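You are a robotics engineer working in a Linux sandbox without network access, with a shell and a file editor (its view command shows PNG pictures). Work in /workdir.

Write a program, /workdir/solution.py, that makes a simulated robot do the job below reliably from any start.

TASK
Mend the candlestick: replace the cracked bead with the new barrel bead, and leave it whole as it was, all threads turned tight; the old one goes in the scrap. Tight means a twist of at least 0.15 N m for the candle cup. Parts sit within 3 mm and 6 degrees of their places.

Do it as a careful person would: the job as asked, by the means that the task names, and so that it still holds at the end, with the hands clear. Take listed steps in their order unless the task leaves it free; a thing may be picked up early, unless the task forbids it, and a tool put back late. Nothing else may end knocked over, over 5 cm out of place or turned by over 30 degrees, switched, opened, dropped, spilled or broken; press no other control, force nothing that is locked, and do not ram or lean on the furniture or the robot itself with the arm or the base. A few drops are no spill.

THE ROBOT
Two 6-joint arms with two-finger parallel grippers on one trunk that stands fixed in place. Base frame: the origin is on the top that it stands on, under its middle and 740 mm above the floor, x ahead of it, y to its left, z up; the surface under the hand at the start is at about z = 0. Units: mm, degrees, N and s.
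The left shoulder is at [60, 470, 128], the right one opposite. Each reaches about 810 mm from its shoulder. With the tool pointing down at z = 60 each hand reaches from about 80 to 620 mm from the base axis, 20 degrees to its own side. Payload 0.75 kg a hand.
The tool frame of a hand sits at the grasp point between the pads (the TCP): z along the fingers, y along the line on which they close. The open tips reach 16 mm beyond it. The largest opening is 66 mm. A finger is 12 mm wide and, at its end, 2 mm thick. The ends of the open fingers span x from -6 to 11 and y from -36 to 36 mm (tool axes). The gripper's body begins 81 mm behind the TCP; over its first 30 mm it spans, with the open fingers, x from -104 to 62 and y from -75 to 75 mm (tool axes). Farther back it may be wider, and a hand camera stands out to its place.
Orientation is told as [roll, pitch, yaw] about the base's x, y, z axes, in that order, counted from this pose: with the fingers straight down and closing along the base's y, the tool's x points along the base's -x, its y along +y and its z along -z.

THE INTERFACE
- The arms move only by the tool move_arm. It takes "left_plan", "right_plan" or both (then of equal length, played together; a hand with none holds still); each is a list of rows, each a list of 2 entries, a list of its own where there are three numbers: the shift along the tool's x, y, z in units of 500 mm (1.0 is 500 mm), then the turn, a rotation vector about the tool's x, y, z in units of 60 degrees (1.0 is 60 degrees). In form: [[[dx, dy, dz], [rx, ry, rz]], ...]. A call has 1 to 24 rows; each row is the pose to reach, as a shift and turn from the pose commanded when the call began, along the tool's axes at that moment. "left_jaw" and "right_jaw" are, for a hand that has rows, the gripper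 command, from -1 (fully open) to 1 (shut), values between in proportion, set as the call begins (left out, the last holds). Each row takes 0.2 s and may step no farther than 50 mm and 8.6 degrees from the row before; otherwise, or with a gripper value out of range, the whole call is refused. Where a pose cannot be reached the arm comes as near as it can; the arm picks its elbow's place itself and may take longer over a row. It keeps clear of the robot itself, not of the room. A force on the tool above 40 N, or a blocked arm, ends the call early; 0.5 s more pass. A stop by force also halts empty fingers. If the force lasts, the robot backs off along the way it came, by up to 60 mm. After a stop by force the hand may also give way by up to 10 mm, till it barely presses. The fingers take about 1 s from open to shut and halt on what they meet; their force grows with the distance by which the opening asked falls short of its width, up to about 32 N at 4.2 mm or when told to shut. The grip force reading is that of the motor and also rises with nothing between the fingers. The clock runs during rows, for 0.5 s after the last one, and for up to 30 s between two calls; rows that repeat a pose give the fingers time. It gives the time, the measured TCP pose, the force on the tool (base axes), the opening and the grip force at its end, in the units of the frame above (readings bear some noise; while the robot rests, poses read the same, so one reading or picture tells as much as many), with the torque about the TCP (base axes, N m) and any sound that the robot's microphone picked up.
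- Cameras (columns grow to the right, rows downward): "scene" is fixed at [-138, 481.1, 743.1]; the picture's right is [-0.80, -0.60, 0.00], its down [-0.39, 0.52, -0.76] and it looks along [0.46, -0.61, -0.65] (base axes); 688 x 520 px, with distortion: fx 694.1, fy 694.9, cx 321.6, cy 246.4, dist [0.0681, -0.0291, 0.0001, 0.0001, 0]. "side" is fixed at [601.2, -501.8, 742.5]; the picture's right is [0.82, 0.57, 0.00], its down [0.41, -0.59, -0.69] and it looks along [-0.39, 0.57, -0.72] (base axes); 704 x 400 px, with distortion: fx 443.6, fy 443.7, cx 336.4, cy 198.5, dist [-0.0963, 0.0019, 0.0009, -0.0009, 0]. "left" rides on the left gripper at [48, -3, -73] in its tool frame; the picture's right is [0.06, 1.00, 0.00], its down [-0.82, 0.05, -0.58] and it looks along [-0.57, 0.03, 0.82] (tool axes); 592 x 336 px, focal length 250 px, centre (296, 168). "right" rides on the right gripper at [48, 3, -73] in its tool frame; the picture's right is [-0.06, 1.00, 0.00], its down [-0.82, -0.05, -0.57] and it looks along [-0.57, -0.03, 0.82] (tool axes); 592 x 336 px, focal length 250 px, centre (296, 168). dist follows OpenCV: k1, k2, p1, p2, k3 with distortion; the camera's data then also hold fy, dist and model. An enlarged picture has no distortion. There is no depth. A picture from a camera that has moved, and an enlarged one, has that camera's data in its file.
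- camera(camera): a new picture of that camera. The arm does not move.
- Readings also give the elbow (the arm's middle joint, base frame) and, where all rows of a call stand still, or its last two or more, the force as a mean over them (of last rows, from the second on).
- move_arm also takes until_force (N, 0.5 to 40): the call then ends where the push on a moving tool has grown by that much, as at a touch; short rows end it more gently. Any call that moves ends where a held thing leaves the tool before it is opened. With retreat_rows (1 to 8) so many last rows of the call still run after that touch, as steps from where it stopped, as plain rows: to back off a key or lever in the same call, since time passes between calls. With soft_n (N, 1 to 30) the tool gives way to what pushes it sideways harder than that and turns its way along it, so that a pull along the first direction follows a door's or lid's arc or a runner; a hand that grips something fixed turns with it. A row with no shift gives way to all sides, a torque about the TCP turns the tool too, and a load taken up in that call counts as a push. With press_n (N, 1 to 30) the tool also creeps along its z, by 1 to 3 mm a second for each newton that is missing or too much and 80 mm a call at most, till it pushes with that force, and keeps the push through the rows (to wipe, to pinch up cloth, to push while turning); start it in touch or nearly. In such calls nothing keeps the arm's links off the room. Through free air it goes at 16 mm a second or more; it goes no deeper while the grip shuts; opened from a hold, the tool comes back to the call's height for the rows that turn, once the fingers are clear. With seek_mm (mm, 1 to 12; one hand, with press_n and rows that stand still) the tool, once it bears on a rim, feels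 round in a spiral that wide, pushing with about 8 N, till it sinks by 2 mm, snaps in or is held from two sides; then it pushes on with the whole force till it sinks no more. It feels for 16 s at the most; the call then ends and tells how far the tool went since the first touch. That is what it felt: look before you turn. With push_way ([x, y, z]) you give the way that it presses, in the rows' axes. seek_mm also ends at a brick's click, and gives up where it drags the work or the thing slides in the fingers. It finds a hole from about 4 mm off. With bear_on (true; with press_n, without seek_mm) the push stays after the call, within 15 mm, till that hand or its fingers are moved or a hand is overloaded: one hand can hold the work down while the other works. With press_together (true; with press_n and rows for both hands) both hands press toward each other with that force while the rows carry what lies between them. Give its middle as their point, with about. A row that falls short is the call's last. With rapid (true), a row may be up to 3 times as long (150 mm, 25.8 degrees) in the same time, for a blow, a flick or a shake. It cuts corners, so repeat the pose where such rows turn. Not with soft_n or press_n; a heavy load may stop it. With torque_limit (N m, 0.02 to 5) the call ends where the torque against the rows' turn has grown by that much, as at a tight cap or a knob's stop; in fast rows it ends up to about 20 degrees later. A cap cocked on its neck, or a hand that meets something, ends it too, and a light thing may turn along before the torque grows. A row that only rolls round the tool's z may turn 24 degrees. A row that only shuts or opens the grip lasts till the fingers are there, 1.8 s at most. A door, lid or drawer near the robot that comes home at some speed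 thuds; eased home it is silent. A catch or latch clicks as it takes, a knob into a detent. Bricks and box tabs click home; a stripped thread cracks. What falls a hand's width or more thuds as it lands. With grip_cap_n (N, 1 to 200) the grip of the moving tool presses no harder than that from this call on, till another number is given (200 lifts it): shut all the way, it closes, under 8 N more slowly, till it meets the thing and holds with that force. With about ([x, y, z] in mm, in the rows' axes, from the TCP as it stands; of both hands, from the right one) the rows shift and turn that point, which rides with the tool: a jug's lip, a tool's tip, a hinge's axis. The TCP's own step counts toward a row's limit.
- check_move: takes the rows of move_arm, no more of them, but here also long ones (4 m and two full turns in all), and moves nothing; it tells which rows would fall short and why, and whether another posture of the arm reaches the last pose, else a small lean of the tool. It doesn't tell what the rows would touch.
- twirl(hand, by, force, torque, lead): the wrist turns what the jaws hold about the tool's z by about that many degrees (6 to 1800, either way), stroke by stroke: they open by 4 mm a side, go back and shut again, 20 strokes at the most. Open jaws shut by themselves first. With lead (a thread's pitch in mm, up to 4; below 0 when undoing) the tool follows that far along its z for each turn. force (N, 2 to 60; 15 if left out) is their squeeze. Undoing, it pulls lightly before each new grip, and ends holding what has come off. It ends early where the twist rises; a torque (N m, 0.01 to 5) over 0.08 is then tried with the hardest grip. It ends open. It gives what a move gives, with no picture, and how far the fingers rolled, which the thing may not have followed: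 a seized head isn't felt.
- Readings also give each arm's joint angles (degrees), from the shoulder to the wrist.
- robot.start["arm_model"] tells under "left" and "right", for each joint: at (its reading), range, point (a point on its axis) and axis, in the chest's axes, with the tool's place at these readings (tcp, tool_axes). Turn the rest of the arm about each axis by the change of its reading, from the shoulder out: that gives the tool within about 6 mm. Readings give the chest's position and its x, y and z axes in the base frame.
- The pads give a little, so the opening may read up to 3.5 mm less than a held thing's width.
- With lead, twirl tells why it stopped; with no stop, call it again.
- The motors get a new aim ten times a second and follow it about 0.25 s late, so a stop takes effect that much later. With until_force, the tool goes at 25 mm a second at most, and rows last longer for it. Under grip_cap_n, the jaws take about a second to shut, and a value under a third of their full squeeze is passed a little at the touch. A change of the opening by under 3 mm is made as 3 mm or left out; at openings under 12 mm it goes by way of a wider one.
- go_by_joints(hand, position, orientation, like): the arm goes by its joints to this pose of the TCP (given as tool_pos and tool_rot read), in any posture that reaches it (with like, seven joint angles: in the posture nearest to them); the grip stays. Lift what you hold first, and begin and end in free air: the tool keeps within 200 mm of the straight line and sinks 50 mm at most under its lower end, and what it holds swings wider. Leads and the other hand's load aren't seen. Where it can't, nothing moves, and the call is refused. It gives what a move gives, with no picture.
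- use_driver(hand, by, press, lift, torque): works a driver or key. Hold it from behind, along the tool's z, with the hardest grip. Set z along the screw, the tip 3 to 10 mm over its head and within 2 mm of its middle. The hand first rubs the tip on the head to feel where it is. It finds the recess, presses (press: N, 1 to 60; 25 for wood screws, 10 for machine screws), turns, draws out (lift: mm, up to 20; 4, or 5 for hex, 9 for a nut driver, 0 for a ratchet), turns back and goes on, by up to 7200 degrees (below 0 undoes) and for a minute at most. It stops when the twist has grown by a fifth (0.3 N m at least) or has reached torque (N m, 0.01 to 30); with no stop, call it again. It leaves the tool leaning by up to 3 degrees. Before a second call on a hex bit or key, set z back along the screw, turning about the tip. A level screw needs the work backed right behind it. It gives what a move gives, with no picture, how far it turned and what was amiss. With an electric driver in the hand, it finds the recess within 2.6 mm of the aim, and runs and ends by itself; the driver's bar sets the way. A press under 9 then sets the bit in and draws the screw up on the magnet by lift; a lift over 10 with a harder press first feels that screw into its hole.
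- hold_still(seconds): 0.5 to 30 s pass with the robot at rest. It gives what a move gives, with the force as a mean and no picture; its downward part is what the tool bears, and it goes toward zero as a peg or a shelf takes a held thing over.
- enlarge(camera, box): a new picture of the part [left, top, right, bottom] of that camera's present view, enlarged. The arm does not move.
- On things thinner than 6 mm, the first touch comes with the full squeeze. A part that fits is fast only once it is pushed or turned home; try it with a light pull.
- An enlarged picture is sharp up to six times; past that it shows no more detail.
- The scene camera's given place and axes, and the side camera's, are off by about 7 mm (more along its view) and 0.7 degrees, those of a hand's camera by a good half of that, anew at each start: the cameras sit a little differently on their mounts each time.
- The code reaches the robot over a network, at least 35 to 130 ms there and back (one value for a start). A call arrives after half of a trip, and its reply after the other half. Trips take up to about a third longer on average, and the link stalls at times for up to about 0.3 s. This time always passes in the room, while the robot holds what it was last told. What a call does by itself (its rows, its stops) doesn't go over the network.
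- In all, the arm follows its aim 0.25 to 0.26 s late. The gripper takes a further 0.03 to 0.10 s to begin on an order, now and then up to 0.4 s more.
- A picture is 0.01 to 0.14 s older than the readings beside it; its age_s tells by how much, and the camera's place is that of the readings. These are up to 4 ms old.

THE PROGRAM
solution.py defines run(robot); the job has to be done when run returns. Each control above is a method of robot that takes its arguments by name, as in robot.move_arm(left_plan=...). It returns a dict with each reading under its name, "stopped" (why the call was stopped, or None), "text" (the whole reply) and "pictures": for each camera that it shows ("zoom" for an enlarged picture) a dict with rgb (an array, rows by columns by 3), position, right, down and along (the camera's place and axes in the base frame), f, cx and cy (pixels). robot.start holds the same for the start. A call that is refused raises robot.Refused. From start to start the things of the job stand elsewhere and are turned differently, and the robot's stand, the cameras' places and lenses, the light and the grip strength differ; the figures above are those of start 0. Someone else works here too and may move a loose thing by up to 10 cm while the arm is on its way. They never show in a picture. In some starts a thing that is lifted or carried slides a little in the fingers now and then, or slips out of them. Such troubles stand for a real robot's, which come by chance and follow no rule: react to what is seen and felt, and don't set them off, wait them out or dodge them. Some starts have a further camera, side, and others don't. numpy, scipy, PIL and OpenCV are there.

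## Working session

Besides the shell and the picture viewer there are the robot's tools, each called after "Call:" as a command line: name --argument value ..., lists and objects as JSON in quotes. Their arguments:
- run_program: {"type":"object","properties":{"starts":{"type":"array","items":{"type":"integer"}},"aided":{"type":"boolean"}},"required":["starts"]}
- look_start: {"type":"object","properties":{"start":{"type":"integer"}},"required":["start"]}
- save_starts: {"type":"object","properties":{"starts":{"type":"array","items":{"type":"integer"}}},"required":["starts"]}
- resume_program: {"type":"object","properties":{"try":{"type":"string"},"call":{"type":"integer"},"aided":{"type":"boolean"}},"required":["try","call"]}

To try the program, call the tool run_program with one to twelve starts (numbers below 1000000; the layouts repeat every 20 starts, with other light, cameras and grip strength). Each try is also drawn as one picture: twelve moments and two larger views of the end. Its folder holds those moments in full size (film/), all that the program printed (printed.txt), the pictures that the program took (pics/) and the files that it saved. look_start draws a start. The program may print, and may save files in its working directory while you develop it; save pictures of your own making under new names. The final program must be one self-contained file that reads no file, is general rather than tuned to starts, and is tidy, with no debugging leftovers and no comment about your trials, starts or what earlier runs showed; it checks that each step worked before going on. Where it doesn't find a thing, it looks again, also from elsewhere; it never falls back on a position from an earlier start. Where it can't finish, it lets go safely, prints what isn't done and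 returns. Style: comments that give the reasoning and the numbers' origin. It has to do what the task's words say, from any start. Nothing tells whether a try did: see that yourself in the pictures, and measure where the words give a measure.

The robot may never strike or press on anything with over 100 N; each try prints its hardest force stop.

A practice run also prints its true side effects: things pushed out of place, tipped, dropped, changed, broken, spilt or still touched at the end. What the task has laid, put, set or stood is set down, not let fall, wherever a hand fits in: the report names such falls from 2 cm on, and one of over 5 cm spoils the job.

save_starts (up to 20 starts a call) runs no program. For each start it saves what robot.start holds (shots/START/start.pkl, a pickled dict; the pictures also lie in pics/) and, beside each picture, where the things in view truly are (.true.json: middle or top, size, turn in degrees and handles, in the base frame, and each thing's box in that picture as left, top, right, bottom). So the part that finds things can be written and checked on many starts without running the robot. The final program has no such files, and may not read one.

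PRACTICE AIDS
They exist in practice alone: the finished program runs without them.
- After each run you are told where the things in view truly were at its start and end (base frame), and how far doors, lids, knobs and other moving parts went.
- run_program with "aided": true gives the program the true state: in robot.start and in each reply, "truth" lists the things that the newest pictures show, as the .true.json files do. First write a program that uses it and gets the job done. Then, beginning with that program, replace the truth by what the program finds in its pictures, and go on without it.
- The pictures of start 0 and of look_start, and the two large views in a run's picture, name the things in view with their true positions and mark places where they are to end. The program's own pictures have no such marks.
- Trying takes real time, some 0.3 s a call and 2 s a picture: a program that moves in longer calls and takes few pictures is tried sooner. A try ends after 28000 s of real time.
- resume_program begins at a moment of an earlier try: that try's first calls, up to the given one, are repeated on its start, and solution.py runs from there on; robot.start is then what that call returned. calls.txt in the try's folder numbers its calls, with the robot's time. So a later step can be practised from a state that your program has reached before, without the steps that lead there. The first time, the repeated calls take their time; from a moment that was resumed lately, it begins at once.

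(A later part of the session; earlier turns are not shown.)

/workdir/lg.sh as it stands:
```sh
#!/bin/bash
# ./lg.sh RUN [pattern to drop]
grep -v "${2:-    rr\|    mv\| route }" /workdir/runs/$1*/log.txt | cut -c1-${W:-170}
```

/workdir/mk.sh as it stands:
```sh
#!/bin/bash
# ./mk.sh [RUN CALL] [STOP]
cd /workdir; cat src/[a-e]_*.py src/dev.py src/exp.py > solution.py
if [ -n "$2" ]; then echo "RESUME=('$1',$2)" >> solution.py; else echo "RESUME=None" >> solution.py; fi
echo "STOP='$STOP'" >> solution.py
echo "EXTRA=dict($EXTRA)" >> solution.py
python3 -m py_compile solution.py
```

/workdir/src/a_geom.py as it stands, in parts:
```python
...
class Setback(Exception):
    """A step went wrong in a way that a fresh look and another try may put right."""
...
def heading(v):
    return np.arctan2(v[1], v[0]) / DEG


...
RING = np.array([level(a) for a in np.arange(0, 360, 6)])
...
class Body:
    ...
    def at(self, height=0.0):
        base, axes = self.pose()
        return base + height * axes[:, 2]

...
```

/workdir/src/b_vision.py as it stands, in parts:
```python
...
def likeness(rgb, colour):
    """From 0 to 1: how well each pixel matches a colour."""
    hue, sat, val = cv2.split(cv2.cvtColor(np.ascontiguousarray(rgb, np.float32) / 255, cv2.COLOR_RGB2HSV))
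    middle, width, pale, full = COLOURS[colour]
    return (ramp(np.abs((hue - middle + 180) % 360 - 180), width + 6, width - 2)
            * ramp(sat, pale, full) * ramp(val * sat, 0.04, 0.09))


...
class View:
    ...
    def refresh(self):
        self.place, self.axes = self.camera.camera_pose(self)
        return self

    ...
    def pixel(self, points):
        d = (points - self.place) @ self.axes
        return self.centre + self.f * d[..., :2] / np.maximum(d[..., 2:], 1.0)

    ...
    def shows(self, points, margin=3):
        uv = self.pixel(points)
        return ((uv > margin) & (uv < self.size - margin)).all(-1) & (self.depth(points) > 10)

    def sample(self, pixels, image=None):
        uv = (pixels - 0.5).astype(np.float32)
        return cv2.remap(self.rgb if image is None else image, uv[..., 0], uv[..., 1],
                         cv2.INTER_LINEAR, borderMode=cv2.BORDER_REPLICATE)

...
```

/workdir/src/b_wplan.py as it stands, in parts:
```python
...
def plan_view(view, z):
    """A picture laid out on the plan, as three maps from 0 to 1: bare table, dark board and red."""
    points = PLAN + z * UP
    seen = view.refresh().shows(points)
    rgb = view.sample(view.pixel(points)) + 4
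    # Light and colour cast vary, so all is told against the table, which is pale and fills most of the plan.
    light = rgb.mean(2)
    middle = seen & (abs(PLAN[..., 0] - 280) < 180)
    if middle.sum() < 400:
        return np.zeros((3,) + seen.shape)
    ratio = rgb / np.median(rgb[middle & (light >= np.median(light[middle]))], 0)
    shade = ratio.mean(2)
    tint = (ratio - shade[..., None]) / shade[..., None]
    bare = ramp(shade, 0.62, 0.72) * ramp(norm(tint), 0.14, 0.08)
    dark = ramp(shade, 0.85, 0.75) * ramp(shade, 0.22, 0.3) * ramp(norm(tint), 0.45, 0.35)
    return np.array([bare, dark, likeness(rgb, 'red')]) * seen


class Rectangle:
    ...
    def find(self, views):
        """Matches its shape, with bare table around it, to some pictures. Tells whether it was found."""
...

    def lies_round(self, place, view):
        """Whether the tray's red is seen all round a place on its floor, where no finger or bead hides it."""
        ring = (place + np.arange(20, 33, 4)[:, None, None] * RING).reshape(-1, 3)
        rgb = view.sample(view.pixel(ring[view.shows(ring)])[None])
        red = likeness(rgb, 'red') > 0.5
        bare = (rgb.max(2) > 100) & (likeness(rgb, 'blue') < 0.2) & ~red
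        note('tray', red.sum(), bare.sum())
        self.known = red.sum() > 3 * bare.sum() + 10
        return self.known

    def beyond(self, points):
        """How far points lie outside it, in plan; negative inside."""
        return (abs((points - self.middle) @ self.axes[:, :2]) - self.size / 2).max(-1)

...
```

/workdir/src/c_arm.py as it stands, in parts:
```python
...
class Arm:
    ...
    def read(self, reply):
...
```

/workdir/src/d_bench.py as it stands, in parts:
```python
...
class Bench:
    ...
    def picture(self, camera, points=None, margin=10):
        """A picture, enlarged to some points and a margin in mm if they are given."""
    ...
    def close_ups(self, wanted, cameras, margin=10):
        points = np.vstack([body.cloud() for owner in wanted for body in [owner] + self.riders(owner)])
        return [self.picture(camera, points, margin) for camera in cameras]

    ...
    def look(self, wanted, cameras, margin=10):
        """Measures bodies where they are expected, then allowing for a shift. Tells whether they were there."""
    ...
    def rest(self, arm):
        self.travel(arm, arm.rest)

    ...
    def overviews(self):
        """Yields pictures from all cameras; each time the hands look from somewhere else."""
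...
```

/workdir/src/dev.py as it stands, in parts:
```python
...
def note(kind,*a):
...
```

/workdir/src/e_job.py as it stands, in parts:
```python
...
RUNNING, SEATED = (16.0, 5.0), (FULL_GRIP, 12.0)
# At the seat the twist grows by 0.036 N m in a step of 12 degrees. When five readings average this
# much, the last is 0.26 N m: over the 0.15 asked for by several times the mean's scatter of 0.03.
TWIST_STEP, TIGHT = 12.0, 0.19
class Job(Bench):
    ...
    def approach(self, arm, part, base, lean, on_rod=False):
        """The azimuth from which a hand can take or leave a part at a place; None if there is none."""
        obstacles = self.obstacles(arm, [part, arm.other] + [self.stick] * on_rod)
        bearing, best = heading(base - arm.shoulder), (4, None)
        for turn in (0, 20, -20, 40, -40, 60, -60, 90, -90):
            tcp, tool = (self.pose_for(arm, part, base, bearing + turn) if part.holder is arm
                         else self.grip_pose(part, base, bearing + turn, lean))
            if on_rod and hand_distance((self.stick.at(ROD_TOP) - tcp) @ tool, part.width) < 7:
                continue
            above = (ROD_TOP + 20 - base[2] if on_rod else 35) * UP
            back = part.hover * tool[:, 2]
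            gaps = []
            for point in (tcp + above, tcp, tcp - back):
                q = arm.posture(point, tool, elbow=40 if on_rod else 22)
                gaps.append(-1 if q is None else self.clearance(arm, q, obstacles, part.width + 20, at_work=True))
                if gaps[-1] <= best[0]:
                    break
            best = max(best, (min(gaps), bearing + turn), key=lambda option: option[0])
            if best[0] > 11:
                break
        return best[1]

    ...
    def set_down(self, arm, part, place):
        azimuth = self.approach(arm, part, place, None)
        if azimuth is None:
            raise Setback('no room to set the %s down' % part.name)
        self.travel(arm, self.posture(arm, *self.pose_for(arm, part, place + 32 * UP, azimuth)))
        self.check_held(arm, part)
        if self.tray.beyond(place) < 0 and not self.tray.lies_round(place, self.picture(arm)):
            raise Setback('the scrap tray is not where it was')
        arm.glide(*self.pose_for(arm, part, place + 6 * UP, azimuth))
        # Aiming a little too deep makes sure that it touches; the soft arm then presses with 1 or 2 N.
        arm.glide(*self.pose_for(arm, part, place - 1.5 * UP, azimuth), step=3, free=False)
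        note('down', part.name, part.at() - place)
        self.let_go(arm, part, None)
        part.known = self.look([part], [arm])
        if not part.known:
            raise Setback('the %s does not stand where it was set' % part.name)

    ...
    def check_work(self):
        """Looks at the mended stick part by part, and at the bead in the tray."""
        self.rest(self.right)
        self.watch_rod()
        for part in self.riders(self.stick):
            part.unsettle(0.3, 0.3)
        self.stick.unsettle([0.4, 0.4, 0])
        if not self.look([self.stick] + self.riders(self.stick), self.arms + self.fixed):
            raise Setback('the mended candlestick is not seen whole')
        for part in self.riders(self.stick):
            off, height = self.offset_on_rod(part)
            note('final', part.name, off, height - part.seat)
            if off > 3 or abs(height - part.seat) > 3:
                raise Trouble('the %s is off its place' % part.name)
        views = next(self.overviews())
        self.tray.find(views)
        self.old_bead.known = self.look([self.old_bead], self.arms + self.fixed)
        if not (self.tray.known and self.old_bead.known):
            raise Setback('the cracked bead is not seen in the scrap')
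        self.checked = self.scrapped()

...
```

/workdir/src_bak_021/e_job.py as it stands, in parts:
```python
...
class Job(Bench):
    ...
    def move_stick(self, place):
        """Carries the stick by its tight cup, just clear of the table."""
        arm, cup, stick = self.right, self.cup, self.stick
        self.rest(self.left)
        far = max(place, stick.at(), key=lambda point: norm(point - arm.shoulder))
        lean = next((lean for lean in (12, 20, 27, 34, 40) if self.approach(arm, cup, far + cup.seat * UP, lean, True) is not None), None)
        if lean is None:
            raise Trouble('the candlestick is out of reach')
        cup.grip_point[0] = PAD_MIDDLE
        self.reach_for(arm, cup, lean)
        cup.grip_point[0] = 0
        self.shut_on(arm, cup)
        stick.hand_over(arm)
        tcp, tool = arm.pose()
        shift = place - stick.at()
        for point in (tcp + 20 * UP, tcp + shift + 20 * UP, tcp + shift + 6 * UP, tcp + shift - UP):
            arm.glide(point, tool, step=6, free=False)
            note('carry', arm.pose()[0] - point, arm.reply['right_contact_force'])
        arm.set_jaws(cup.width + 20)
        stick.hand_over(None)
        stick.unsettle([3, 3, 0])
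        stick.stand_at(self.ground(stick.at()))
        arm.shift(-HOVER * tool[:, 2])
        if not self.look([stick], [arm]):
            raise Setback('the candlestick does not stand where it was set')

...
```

Call:
run_program --starts '[22,26,33,39]' --aided true

```text
start 22: the program ran to its end; ended at 807 s after 643 calls; force stops 0; side effects: none; picture: runs/026_start22/film.png
truly, at the start (base frame, mm): green ball bead middle [305.0, -140.0, 46.0], turned -90.0 degrees; brass spacer middle [305.0, -140.0, 68.0], turned -90.0 degrees; barrel bead middle [222.0, -124.0, 15.0], turned 13.0 degrees; brass spacer middle [305.0, -140.0, 110.0], turned -90.0 degrees; orange ball bead middle [305.0, -140.0, 129.0], turned -90.0 degrees; purple cone bead middle [305.0, -140.0, 153.0], turned -90.0 degrees; drip pan middle [305.0, -140.0, 170.0], turned -90.0 degrees; candle cup middle [305.0, -140.0, 188.0], turned -90.0 degrees; cracked bead middle [305.0, -140.0, 89.0], turned -90.0 degrees; scrap top [317.0, 56.0, 4.0], turned 71.0 degrees; candlestick foot middle [305.0, -140.0, 88.0], turned -90.0 degrees; round stone middle [253.0, 460.0, 14.0], turned -90.0 degrees; square stone middle [253.0, 402.0, 13.0], turned -101.0 degrees; jewel box lid middle [375.0, 460.0, 23.0], turned -90.0 degrees; bead board middle [300.0, -355.0, 3.0], turned -90.0 degrees; square stone middle [193.0, 460.0, 13.0], turned -73.0 degrees
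truly, at the end (base frame, mm): green ball bead middle [305.0, -140.0, 46.0], turned -90.0 degrees; brass spacer middle [305.0, -140.0, 68.0], turned -90.0 degrees; barrel bead middle [306.0, -139.0, 89.0], turned 91.0 degrees; brass spacer middle [305.0, -139.0, 110.0], turned -94.0 degrees; orange ball bead middle [305.0, -139.0, 129.0], turned -71.0 degrees; purple cone bead middle [306.0, -139.0, 153.0], turned -92.0 degrees; drip pan middle [306.0, -139.0, 170.0], turned -93.0 degrees; candle cup middle [305.0, -140.0, 188.0], turned -128.0 degrees; cracked bead middle [312.0, 61.0, 19.0], turned -140.0 degrees; scrap top [317.0, 56.0, 4.0], turned 71.0 degrees; oval stone middle [193.0, 402.0, 14.0], turned -112.0 degrees; square stone middle [253.0, 402.0, 13.0], turned -101.0 degrees; bead board middle [300.0, -354.0, 3.0], turned -90.0 degrees; square stone middle [193.0, 460.0, 13.0], turned -73.0 degrees; round stone middle [253.0, 460.0, 14.0], turned -90.0 degrees; stone board middle [223.0, 460.0, 3.0], turned -90.0 degrees
Setback in "take off the drip pan": the right arm was stopped: stopped in row 6 (right hand): the held thing left the tool; the commanded pose is now the measured one
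Setback in "check the work": the cracked bead is not seen in the scrap
Setback in "check the work": the cracked bead is not seen in the scrap
Setback in "check the work": the cracked bead is not seen in the scrap
Setback in "check the work": the cracked bead is not seen in the scrap
Setback in "check the work": the cracked bead is not seen in the scrap
Setback in "check the work": the cracked bead is not seen in the scrap
Setback in "check the work": the cracked bead is not seen in the scrap
Giving up: could not check the work.
Not done: the work is not checked.
done 806.6 86

start 26: the program ran to its end; ended at 673 s after 429 calls; force stops 0; side effects: none; picture: runs/026_start26/film.png
truly, at the start (base frame, mm): green ball bead middle [355.0, -90.0, 46.0], turned -90.0 degrees; brass spacer middle [355.0, -90.0, 68.0], turned -90.0 degrees; barrel bead middle [446.0, -115.0, 15.0], turned -84.0 degrees; brass spacer middle [355.0, -90.0, 110.0], turned -90.0 degrees; orange ball bead middle [355.0, -90.0, 129.0], turned -90.0 degrees; purple cone bead middle [355.0, -90.0, 153.0], turned -90.0 degrees; drip pan middle [355.0, -90.0, 170.0], turned -90.0 degrees; candle cup middle [355.0, -90.0, 188.0], turned -90.0 degrees; cracked bead middle [355.0, -90.0, 89.0], turned -90.0 degrees; scrap top [325.0, 150.0, 4.0], turned 43.0 degrees; scrap tray middle [325.0, 150.0, 11.0], turned 43.0 degrees; candlestick foot middle [355.0, -90.0, 88.0], turned -90.0 degrees; bead board middle [350.0, -305.0, 3.0], turned -90.0 degrees; leaflet middle [601.0, -87.0, 133.0], turned -94.0 degrees
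truly, at the end (base frame, mm): green ball bead middle [355.0, -90.0, 46.0], turned -90.0 degrees; brass spacer middle [355.0, -90.0, 68.0], turned -91.0 degrees; barrel bead middle [355.0, -89.0, 89.0], turned -95.0 degrees; brass spacer middle [356.0, -90.0, 110.0], turned -91.0 degrees; orange ball bead middle [356.0, -90.0, 129.0], turned -91.0 degrees; purple cone bead middle [356.0, -90.0, 153.0], turned -93.0 degrees; drip pan middle [356.0, -90.0, 170.0], turned -93.0 degrees; candle cup middle [355.0, -90.0, 188.0], turned -125.0 degrees; cracked bead middle [327.0, 149.0, 19.0], turned -96.0 degrees; scrap top [325.0, 149.0, 4.0], turned 42.0 degrees; oval stone middle [243.0, 452.0, 14.0], turned -112.0 degrees; bead board middle [349.0, -303.0, 3.0], turned -90.0 degrees; square stone middle [303.0, 452.0, 13.0], turned -101.0 degrees; scrap tray middle [325.0, 149.0, 11.0], turned 42.0 degrees; square stone middle [243.0, 510.0, 13.0], turned -73.0 degrees; stone board middle [273.0, 510.0, 3.0], turned -90.0 degrees
Setback in "put the cracked bead in the scrap": no room to set the cracked bead down
The candlestick is mended.
done 672.4 55

start 33: the program ran to its end; ended at 628 s after 427 calls; force stops 0; side effects: none; picture: runs/026_start33/film.png
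truly, at the start (base frame, mm): green ball bead middle [355.0, -90.0, 46.0], turned -90.0 degrees; brass spacer middle [355.0, -90.0, 68.0], turned -90.0 degrees; barrel bead middle [264.0, -100.0, 15.0], turned -124.0 degrees; brass spacer middle [355.0, -90.0, 110.0], turned -90.0 degrees; orange ball bead middle [355.0, -90.0, 129.0], turned -90.0 degrees; purple cone bead middle [355.0, -90.0, 153.0], turned -90.0 degrees; drip pan middle [355.0, -90.0, 170.0], turned -90.0 degrees; candle cup middle [355.0, -90.0, 188.0], turned -90.0 degrees; cracked bead middle [355.0, -90.0, 89.0], turned -90.0 degrees; scrap top [196.0, 71.0, 4.0], turned -94.0 degrees; scrap tray middle [196.0, 71.0, 11.0], turned -94.0 degrees; bead board middle [350.0, -305.0, 3.0], turned -90.0 degrees; candlestick foot middle [355.0, -90.0, 88.0], turned -90.0 degrees; leaflet middle [600.0, -56.0, 133.0], turned -87.0 degrees
truly, at the end (base frame, mm): green ball bead middle [355.0, -90.0, 46.0], turned -90.0 degrees; brass spacer middle [355.0, -90.0, 68.0], turned -90.0 degrees; barrel bead middle [356.0, -90.0, 89.0], turned -94.0 degrees; brass spacer middle [356.0, -89.0, 110.0], turned -88.0 degrees; orange ball bead middle [356.0, -90.0, 129.0], turned -91.0 degrees; purple cone bead middle [355.0, -89.0, 153.0], turned -94.0 degrees; drip pan middle [356.0, -90.0, 170.0], turned -92.0 degrees; candle cup middle [355.0, -90.0, 188.0], turned -87.0 degrees; cracked bead middle [194.0, 61.0, 19.0], turned -157.0 degrees; scrap top [196.0, 71.0, 4.0], turned -94.0 degrees; bead board middle [348.0, -303.0, 3.0], turned -91.0 degrees; square stone middle [303.0, 452.0, 13.0], turned -101.0 degrees; scrap tray middle [196.0, 71.0, 11.0], turned -94.0 degrees; stone board middle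 [273.0, 510.0, 3.0], turned -90.0 degrees; round stone middle [303.0, 510.0, 14.0], turned -90.0 degrees; candlestick foot middle [355.0, -90.0, 88.0], turned -90.0 degrees
Setback in "take off the spacer": the right arm was stopped: stopped in row 12 (right hand): the held thing left the tool; the commanded pose is now the measured one
The candlestick is mended.
done 628.1 54

start 39: the program ran to its end; ended at 670 s after 424 calls; force stops 0; side effects: none; picture: runs/026_start39/film.png
truly, at the start (base frame, mm): green ball bead middle [305.0, -40.0, 46.0], turned -90.0 degrees; brass spacer middle [305.0, -40.0, 68.0], turned -90.0 degrees; barrel bead middle [287.0, 48.0, 15.0], turned -144.0 degrees; brass spacer middle [305.0, -40.0, 110.0], turned -90.0 degrees; orange ball bead middle [305.0, -40.0, 129.0], turned -90.0 degrees; purple cone bead middle [305.0, -40.0, 153.0], turned -90.0 degrees; drip pan middle [305.0, -40.0, 170.0], turned -90.0 degrees; candle cup middle [305.0, -40.0, 188.0], turned -90.0 degrees; cracked bead middle [305.0, -40.0, 89.0], turned -90.0 degrees; scrap top [240.0, 195.0, 4.0], turned -109.0 degrees; scrap tray middle [240.0, 195.0, 11.0], turned -109.0 degrees; candlestick foot middle [305.0, -40.0, 88.0], turned -90.0 degrees; bead board middle [300.0, -255.0, 3.0], turned -90.0 degrees; leaflet middle [554.0, -36.0, 133.0], turned -93.0 degrees
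truly, at the end (base frame, mm): green ball bead middle [305.0, -40.0, 46.0], turned -90.0 degrees; brass spacer middle [305.0, -40.0, 68.0], turned -90.0 degrees; barrel bead middle [305.0, -40.0, 89.0], turned -61.0 degrees; brass spacer middle [304.0, -39.0, 110.0], turned -89.0 degrees; orange ball bead middle [306.0, -39.0, 129.0], turned -91.0 degrees; purple cone bead middle [306.0, -40.0, 153.0], turned -91.0 degrees; drip pan middle [305.0, -40.0, 170.0], turned -111.0 degrees; candle cup middle [305.0, -40.0, 188.0], turned -118.0 degrees; cracked bead middle [240.0, 195.0, 19.0], turned -10.0 degrees; scrap top [240.0, 195.0, 4.0], turned -109.0 degrees; scrap tray middle [240.0, 195.0, 11.0], turned -109.0 degrees; bead board middle [299.0, -256.0, 3.0], turned -90.0 degrees; oval stone middle [193.0, 502.0, 14.0], turned -112.0 degrees; square stone middle [253.0, 502.0, 13.0], turned -101.0 degrees; square stone middle [193.0, 560.0, 13.0], turned -73.0 degrees; round stone middle [253.0, 560.0, 14.0], turned -90.0 degrees
The candlestick is mended.
done 670.3 56
```

```bash
cd /workdir; for s in 22 26 33 39; do echo == $s; grep " twist " runs/026_start$s/log.txt | awk '{printf "%s ", $5}'; echo;  grep " twist " runs/026_start$s/log.txt | tail -1; grep " rise \| final \| tray \|rectangle" runs/026_start$s/log.txt | cut -d']' -f2- | head -22 | tr '\n' ';'; echo; done; W=200 ./lg.sh 026_start22 | sed -n '/check the work/,$p' | head -30
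```

```text
== 22
0.11 0.15 0.15 0.10 0.09 0.12 0.10 0.14 0.11 0.14 0.17 0.14 0.14 0.18 0.16 0.23 0.27 0.30 0.25 0.28 0.36 0.37 0.20 0.37 0.39 
[412 638] twist 140.00 0.39 0.20 0.00 [ 1.4 -0.2 -5.0]
 rectangle [240.0 200.0] [ 296.0 -356.0    0.0] 0.9605514; rectangle [110.0  90.0] [312.0  60.0   0.0] 0.795509; rise 4.16 4.00; rise 4.34 4.00; tray 175 1; rise 0.46 0.00; final candle cup 0.34 0.33; final drip pan 0.93 -0.07; final purple bead 0.57 -0.34; final orange bead 0.59 0.43; final spacer 0.95 -0.26; final new bead 0.91 -0.01; rectangle [110.0  90.0] [312.0  60.0   0.0] 0.62; rectangle [110.0  90.0] [312.0  60.0   0.0] 0.62; rectangle [110.0  90.0] [316.0  56.0   0.0] 0.728316; final candle cup 0.27 0.32; final drip pan 0.81 -0.14; final purple bead 0.52 -0.55; final orange bead 0.66 0.30; final spacer 0.83 -0.26; final new bead 0.84 -0.16; rectangle [110.0  90.0] [316.0  56.0   0.0] 0.62;
== 26
0.10 0.13 0.11 0.11 0.14 0.09 0.13 0.16 0.15 0.15 0.22 0.18 0.17 0.23 0.21 0.21 0.24 0.27 0.26 0.31 0.37 0.36 0.43 
[408 653] twist 116.00 0.43 0.21 0.00 [ 2.3 -0.9 -1.5]
 rectangle [240.0 200.0] [ 344.0 -304.0    0.0] 0.9583953; rectangle [110.0  90.0] [320.0 152.0   0.0] 0.84740794; rise 4.09 4.00; rise 3.88 4.00; tray 168 2; rise 0.31 0.00; final candle cup 0.15 0.45; final drip pan 1.00 -0.12; final purple bead 0.83 -0.42; final orange bead 0.88 0.03; final spacer 0.95 -0.38; final new bead 0.99 -0.35; rectangle [110.0  90.0] [320.0 152.0   0.0] 0.7430145;
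== 33
0.12 0.09 0.13 0.14 0.11 0.13 0.12 0.09 0.11 0.12 0.14 0.15 0.20 0.19 0.19 0.25 0.32 0.33 0.38 0.38 
[406 610] twist 80.00 0.38 0.21 0.00 [ 2.2  0.8 -0.5]
 rectangle [240.0 200.0] [ 340.0 -308.0    0.0] 0.9620708; rectangle [110.0  90.0] [188.0  64.0   0.0] 0.7791025; rise 3.96 4.00; rise 4.12 4.00; tray 163 1; rise 0.13 0.00; final candle cup 0.40 0.12; final drip pan 0.96 0.04; final purple bead 0.59 -0.06; final orange bead 0.95 0.20; final spacer 0.91 0.04; final new bead 0.98 -0.33; rectangle [110.0  90.0] [192.0  76.0   0.0] 0.6457485;
== 39
0.11 0.11 0.12 0.11 0.11 0.12 0.09 0.15 0.13 0.15 0.14 0.14 0.14 0.19 0.22 0.24 0.21 0.32 0.31 0.31 0.36 0.42 
[403 652] twist 104.00 0.42 0.22 0.00 [ 1.6  0.7 -2.2]
 rectangle [240.0 200.0] [ 296.0 -256.0    0.0] 0.9887028; rectangle [110.0  90.0] [240.0 192.0   0.0] 0.8152157; rise 3.82 4.00; rise 3.46 4.00; tray 205 0; rise 0.12 0.00; final candle cup 0.22 0.63; final drip pan 0.66 0.12; final purple bead 0.79 -0.30; final orange bead 0.77 0.22; final spacer 0.99 -0.14; final new bead 0.64 -0.03; rectangle [110.0  90.0] [240.0 192.0   0.0] 0.7401789;
[417 644] ===== check the work
[422 648]   fit [113, 114, 115, 116] lrss ok 779/1019 84/100 142/151 27/36 46/98 42/56 61/101 s19 stick [ 301.5 -140.1   -0.0] 0.0 e[-4  0  0] t0; e cup [ 301.2 -139.9  168.3] 0.1 e[-4  0  0] t0; p pa
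[422 648] final candle cup 0.34 0.33
[422 648] final drip pan 0.93 -0.07
[422 648] final purple bead 0.57 -0.34
[422 648] final orange bead 0.59 0.43
[422 648] final spacer 0.95 -0.26
[422 648] final new bead 0.91 -0.01
[427 654] rectangle [110.0  90.0] [312.0  60.0   0.0] 0.62
[431 654]   fit [117, 118, 119, 120] lrss ok 187/335 s8  bead [309.9  61.4   4.0] 0.0 e[-2  0  0] t0
[431 654] SETBACK the cracked bead is not seen in the scrap
[431 654] ===== take stock
[437 657]   fit [121, 122, 123, 124] sslr ok 814/985 s18 stick [ 302.8 -139.7    0.0] 0.0
[441 657] rectangle [110.0  90.0] [312.0  60.0   0.0] 0.62
[447 664] rectangle [110.0  90.0] [316.0  56.0   0.0] 0.728316
[447 664] ===== check the work
[454 671]   fit [125, 126, 127, 128] lrss ok 770/1012 79/97 143/151 28/35 45/98 44/56 59/99 s3 stick [ 302.9 -139.7    0.0] 0.0 e[-2  0  0] t0; e cup [ 302.7 -139.6  168.3] 0.1 e[-2  0  0] t0; p pan [
[454 671] final candle cup 0.27 0.32
[454 671] final drip pan 0.81 -0.14
[454 671] final purple bead 0.52 -0.55
[454 671] final orange bead 0.66 0.30
[454 671] final spacer 0.83 -0.26
[454 671] final new bead 0.84 -0.16
[459 677] rectangle [110.0  90.0] [316.0  56.0   0.0] 0.62
[463 677]   fit [129, 130, 131, 132] lrss ok 184/332 s1  bead [310.8  61.4   4.0] 0.0 e[-1  0  0] t0
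[463 677] SETBACK the cracked bead is not seen in the scrap
[463 677] ===== take stock
[469 680]   fit [133, 134, 135, 136] sslr ok 810/981 s3 stick [ 302.9 -139.7    0.0] 0.0
[473 680] rectangle [110.0  90.0] [316.0  56.0   0.0] 0.62
[479 687] rectangle [110.0  90.0] [316.0  56.0   0.0] 0.7171864
```

View /workdir/runs/026_start22/film.png

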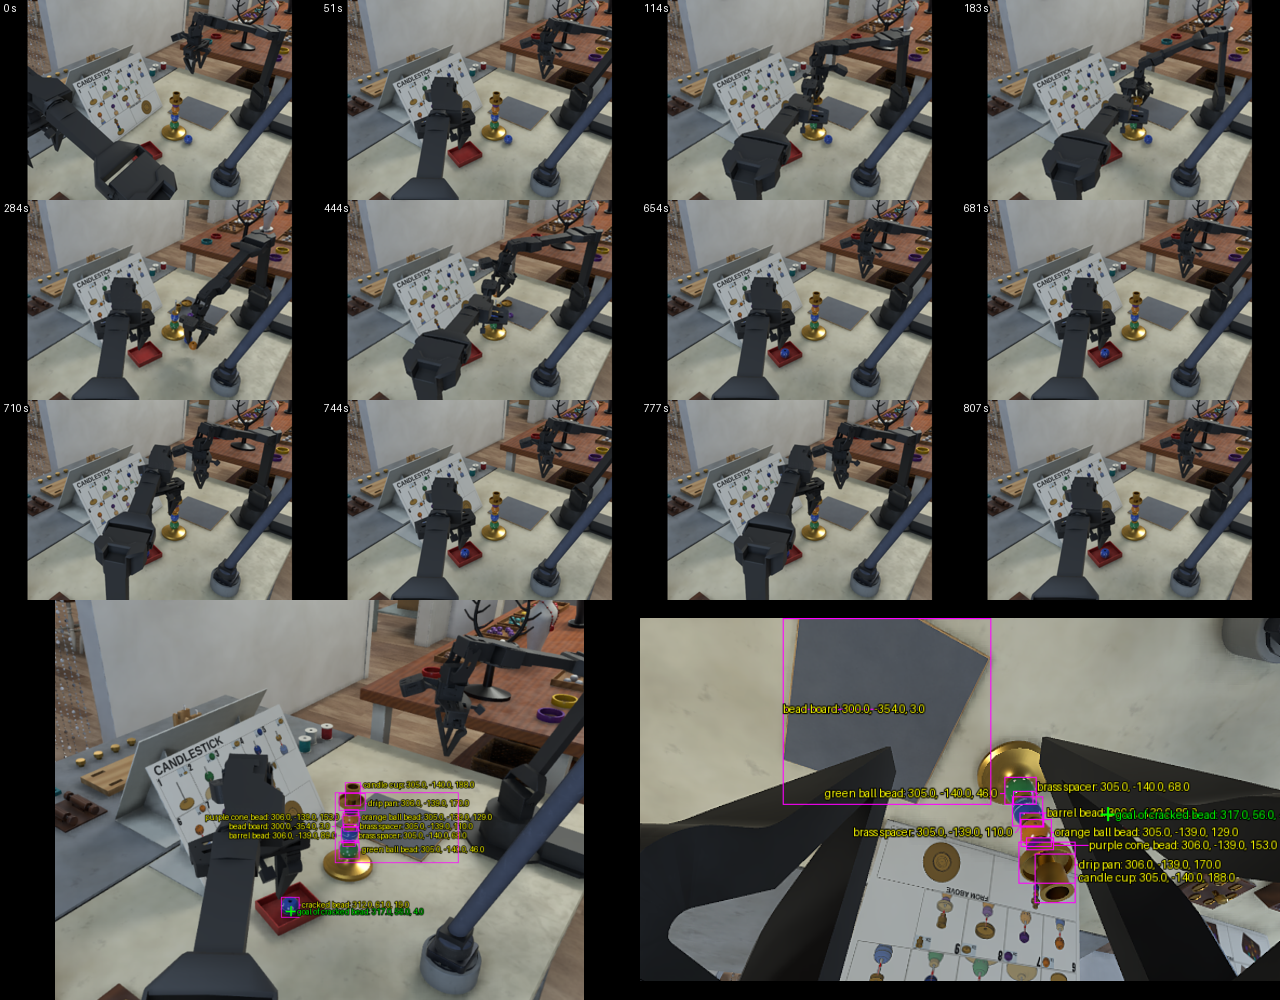

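```bash
cd /workdir && W=190 ./lg.sh 026_start22 "    rr" | grep -B7 -A22 "SETBACK the right" | sed 's/lag \[[^]]*\]//'; echo; W=190 ./lg.sh 026_start33 "    rr" | grep -B7 -A22 "SETBACK the right" | sed 's/lag \[[^]]*\]//'; echo;  W=190 ./lg.sh 026_start26  | grep -B7 -A22 "SETBACK"
```

```text
[121 194]   fit [30] r ok 228/291 120/146 s7 stick [ 300.9 -141.0   -0.0] 0.0 e[-4 -1  0] t0; p pan [ 301.0 -141.0  163.0] 0.1 e[-4 -1  0] t0
[122 196]     mv r [ 299.2 -142.7  192.7] lean 15.3 F [0.1, 0.0, 3.4] Tz -0.09 w 65.90  
[123 198]     mv r [ 301.0 -141.2  183.8] lean 15.0 F [-0.8, 0.5, 1.6] Tz -0.07 w 65.90  
[123 198] reached drip pan [0.1 0.1 0.5]
[124 199]     mv r [ 301.6 -141.3  183.2] lean 15.0 F [-0.2, 0.1, 3.7] Tz -0.06 w 54.40  
[125 202]     mv r [ 301.3 -140.9  216.3] lean 15.1 F [0.0, -1.1, -3.1] Tz 0.01 w 0.00  ['stopped in row 6 (right hand): the held thing left the tool; the 
[126 202]     mv r [ 301.6 -140.7  217.3] lean 15.3 F [0.3, 1.2, 0.8] Tz 0.02 w 0.00  
[126 202] SETBACK the right arm was stopped: stopped in row 6 (right hand): the held thing left the tool; the commanded pose is now the measured one
[126 202] ===== take stock
[127 203]     mv l [216.3  53.9 209.8] lean 36.6 F [0.1, 0.2, 0.5] Tz 0.01 w 65.90  
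[128 205]     mv r [ 301.1 -140.9  217.3] lean 15.2 F [-1.7, -0.7, -1.3] Tz 0.01 w 52.50  
[128 205] route left 0 92.80 [105, 257]
[129 208]     mv l [187.7 298.2 280.8] lean 5.2 F [1.1, -3.1, 2.8] Tz -0.09 w 65.90  
[129 208] route right 0 13.80 [24, 140]
[130 210]     mv r [ 183.8 -302.0  281.5] lean 4.2 F [1.3, 2.7, 2.8] Tz 0.04 w 52.50  
[134 210]   fit [31, 32, 33, 34] sslr ok 650/896 s25 stick [ 302.7 -140.4   -0.0] 0.0
[134 210] route left 0 94.50 [257, 114]
[135 215]     mv l [217.4  53.5 205.6] lean 36.2 F [-1.5, 5.2, -1.0] Tz 0.06 w 65.90  
[136 216]     mv l [217.2  53.1 205.9] lean 36.2 F [-0.1, -0.2, -0.5] Tz -0.01 w 65.90  
[139 216]   fit [35, 36, 37] ssl ok 596/796 149/162 s2 stick [ 302.8 -140.5   -0.0] 0.0 e[-2 -1  0] t0; p pan [ 302.4 -140.6  163.3] 0.2 e[-3 -1  0] t0
[139 216] ===== take off the drip pan
[139 216] plan drip pan right 15 [ 372.0 -372.0    6.0]
[139 216] route right 0 5.30 [132, 25]
[140 220]     mv r [ 296.0 -150.0  223.7] lean 15.1 F [-2.3, -4.2, -1.8] Tz -0.07 w 65.90  
[141 220]   fit [38] r ok 233/299 118/144 s3 stick [ 302.6 -140.9   -0.0] 0.0 e[-2 -1  0] t0; p pan [ 302.3 -141.0  163.2] 0.2 e[-3 -1  0] t0
[142 223]     mv r [ 300.5 -143.3  192.0] lean 15.2 F [0.5, 0.7, 2.5] Tz 0.08 w 65.90  
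[143 224]     mv r [ 302.1 -141.1  183.2] lean 15.0 F [-0.9, 0.7, 3.0] Tz -0.12 w 65.90  
[143 224] reached drip pan [-0.0  0.2 -0.3]
[144 226]     mv r [ 302.2 -141.3  182.8] lean 14.9 F [-1.8, -2.0, 1.0] Tz -0.09 w 54.00  
[145 228]     mv r [ 302.4 -141.3  215.0] lean 14.8 F [0.5, 0.3, -3.6] Tz -0.06 w 54.00  

[167 266]   fit [42] r ok 165/199 46/47 s4 stick [348.2 -93.1  -0.0] 0.0 e[-7 -3  0] t0; pacer [348.5 -93.0 104.1] 0.0 e[-7 -3  0] t0
[168 269]     mv r [347.9 -95.8 131.1] lean 15.0 F [0.8, 1.1, 2.3] Tz 0.04 w 46.40  
[169 270]     mv r [349.0 -93.8 122.9] lean 15.0 F [1.2, 0.5, 1.7] Tz -0.01 w 46.40  
[169 270] reached spacer [ 1.0 -0.3 -0.0]
[170 271]     mv r [348.3 -94.0 120.9] lean 14.6 F [-1.4, -2.3, 1.9] Tz -0.09 w 25.70  
[171 275]     mv r [347.3 -93.0 206.0] lean 14.8 F [-0.4, 0.4, 0.3] Tz -0.00 w 0.00  ['stopped in row 12 (right hand): the held thing left the tool; the co
[172 275]     mv r [347.3 -93.0 206.0] lean 14.8 F [0.8, 0.3, -0.6] Tz 0.03 w 0.00  
[172 275] SETBACK the right arm was stopped: stopped in row 12 (right hand): the held thing left the tool; the commanded pose is now the measured one
[172 275] ===== take stock
[173 276]     mv l [188.2 298.7 280.6] lean 5.9 F [-0.6, 1.5, -1.3] Tz -0.00 w 65.90  
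[174 278]     mv r [347.8 -92.6 206.2] lean 15.0 F [1.0, 1.4, 0.3] Tz 0.01 w 51.90  
[174 278] route right 0 4.10 [22, 214]
[175 280]     mv r [ 180.8 -309.8  280.4] lean 0.6 F [2.4, 3.7, 3.1] Tz 0.10 w 51.90  
[179 280]   fit [43, 44, 45, 46] sslr ok 466/604 s26 stick [349.0 -91.5  -0.0] 0.0
[179 280] route left 0 93.40 [247, 113]
[180 285]     mv l [242.2  91.9 204.0] lean 36.1 F [-0.6, -0.5, 2.6] Tz 0.05 w 65.90  
[181 286]     mv l [241.8  92.8 202.7] lean 35.8 F [-1.2, 2.3, -1.3] Tz -0.06 w 65.90  
[184 286]   fit [47, 48, 49] ssl ok 563/655 84/90 s4 stick [349.0 -91.7  -0.0] 0.0 e[-6 -2  0] t0; pacer [349.1 -92.3 104.4] 0.5 e[-6 -1  0] t0
[184 286] ===== take off the spacer
[184 286] plan spacer right 15 [192.0 -84.0   0.0]
[184 286] route left 0 96.30 [112, 246]
[185 290]     mv l [188.4 296.7 277.8] lean 5.5 F [0.1, -1.1, -2.0] Tz -0.07 w 65.90  
[185 290] route right 0 2.50 [218, 23]
[186 293]     mv r [ 346.8 -105.5  162.8] lean 14.8 F [-3.6, -4.8, -1.1] Tz -0.06 w 46.80  
[187 293]   fit [50] r ok 162/197 45/45 s1 stick [348.9 -91.8  -0.0] 0.0 e[-6 -2  0] t0; pacer [348.9 -92.4 104.3] 0.3 e[-6 -1  0] t0
[188 295]     mv r [346.9 -95.1 131.0] lean 14.7 F [1.2, -0.9, 2.2] Tz -0.00 w 46.80  
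[189 296]     mv r [348.5 -92.9 122.0] lean 15.0 F [1.4, 1.4, 3.0] Tz 0.01 w 46.80  
[189 296] reached spacer [-0.0  0.1 -1.2]
[190 298]     mv r [348.2 -92.8 121.7] lean 15.0 F [0.3, 0.2, 3.8] Tz 0.00 w 25.70  
[191 301]     mv r [348.1 -92.2 213.2] lean 15.1 F [-0.7, -0.7, -3.3] Tz 0.05 w 25.70  

[180 309]   fit [45] r ok 117/117 s17 pacer [205.0 -95.4  -0.0] 0.0 e[-6 -3  0] t0
[180 309] ===== put the cracked bead in the scrap
[180 309] plan cracked bead right 29 [320.0 152.0   4.0]
[182 313]   fit [46] r ok 120/146 44/49 s5 stick [348.2 -91.3  -0.0] 0.0 e[-7 -1  0] t0;  bead [348.4 -91.1  73.8] 0.0 e[-7 -1  0] t0
[184 317] reached cracked bead [-0.5  0.0 -0.4]
[187 323]   fit [47] r ok 95/118 s2  bead [347.7 -91.6 194.8] 1.7 e[-6  0  0] t1
[187 323] held cracked bead [-0.3  0.2  0.4] 29.90
[187 323] SETBACK no room to set the cracked bead down
[187 323] ===== take stock
[190 326]   fit [48] r ok 98/118 s1  bead [348.6 -92.5 196.4] 1.3 e[-6  0  0] t1
[190 326] held cracked bead [-0.4  0.2  0.4] 30.55
[193 326]   fit [49, 50, 51] ssl ok 383/438 s20 stick [349.1 -89.5  -0.0] 0.0 e[-6  1  0] t0
[193 326] ===== put the cracked bead in the scrap
[193 326] plan cracked bead right None [156.0   0.0   0.0]
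[195 331]   fit [52] r ok 104/116 s0  bead [157.1  -0.6  30.3] 0.4 e[-6  0 -1] t2
[195 331] held cracked bead [-0.6  0.3  0.7] 30.47
[197 334] down cracked bead [ 0.4 -0.4 -0.5]
[200 338]   fit [53] r ok 106/125 s11  bead [156.3   1.7  -0.0] 0.0 e[-7  1  0] t0
[200 338] ===== put the cracked bead in the scrap
[200 338] plan cracked bead right 29 [320.0 152.0   4.0]
[202 340]   fit [54] r ok 102/127 s3  bead [156.6   2.2  -0.0] 0.0 e[-6  1  0] t0
[204 344] reached cracked bead [-0.6  0.4 -0.3]
[207 347]   fit [55] r ok 109/120 s5  bead [156.8  -0.7  37.8] 1.3 e[-6  0  1] t1
[207 347] held cracked bead [ 2.9  0.1 -1.2] 29.36
[209 352]   fit [56] r ok 86/117 s3  bead [320.5 153.5  35.1] 1.2 e[-5  3  1] t1
[209 352] held cracked bead [1.7 0.1 0.1] 30.24
[210 352] tray 168 2
[212 356] down cracked bead [0.9 0.7 0.7]
[215 360]   fit [57] r ok 64/127 s3  bead [320.0 151.7   4.0] 0.0 e[-7  3  0] t0
[215 360] ===== put on the new bead
```

```bash
cd /workdir && python3 - <<'E'
s=open('src/e_job.py').read()
s=s.replace('''        bearing, best = heading(base - arm.shoulder), (4, None)
''','''        # A grip never comes out quite as planned, so the plan leaves some reach and room to spare.
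        spare = 0 if part.holder is arm else 1
        bearing, best = heading(base - arm.shoulder), (2.5 + 1.5 * spare, None)
''')
s=s.replace("elbow=40 if on_rod else 22)","elbow=(35 if on_rod else 22) + 6 * spare)")
s=s.replace('''        views = next(self.overviews())
        self.tray.find(views)
        self.old_bead.known = self.look([self.old_bead], self.arms + self.fixed)
        if not (self.tray.known and self.old_bead.known):
            raise Setback('the cracked bead is not seen in the scrap')
''','''        self.rest(self.left)
        bead, cameras = self.old_bead, self.fixed + self.arms
        bead.known = self.look([bead], cameras)
        if not (bead.known and self.tray.lies_round(bead.at(), self.close_ups([bead], cameras, 25))):
            raise Setback('the cracked bead is not seen in the scrap')
''')
s=s.replace("self.tray.lies_round(place, self.picture(arm))","self.tray.lies_round(place, [self.picture(arm)])")
s=s.replace('''# At the seat the twist grows by 0.036 N m in a step of 12 degrees. When five readings average this
# much, the last is 0.26 N m: over the 0.15 asked for by several times the mean's scatter of 0.03.''','''# At the seat the twist grows by 0.03 N m in a step of 12 degrees. When five readings average this
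# much, the last is 0.25 N m: over the 0.15 asked for by several times the mean's scatter of 0.02.''')
open('src/e_job.py','w').write(s)
s=open('src/b_wplan.py').read()
a=s.index("    def lies_round"); b=s.index("    def beyond")
s=s[:a]+'''    def lies_round(self, place, views):
        """Whether the tray's red is seen round a place on its floor, where no finger or bead hides it."""
        ring = (place + np.arange(20, 33, 4)[:, None, None] * RING).reshape(-1, 3)
        self.known = False
        for view in views:
            rgb = view.refresh().sample(view.pixel(ring)[None])
            red = (likeness(rgb, 'red') > 0.5) & view.shows(ring)
            other = (rgb.max(2) > 100) & (likeness(rgb, 'blue') < 0.2) & view.shows(ring) & ~red
            note('tray', red.sum(), other.sum())
            self.known |= red.sum() > 3 * other.sum() + 30
        return self.known

'''+s[b:]
s=s.replace("    return np.array([bare, dark, likeness(rgb, 'red')]) * seen","    red = np.maximum(likeness(rgb, 'red'), likeness(rgb, 'blue') > 0.9)       # the tray may hold a bead\n    return np.array([bare, dark, red]) * seen")
open('src/b_wplan.py','w').write(s)
E
./mk.sh
```

```text
(no output)
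```

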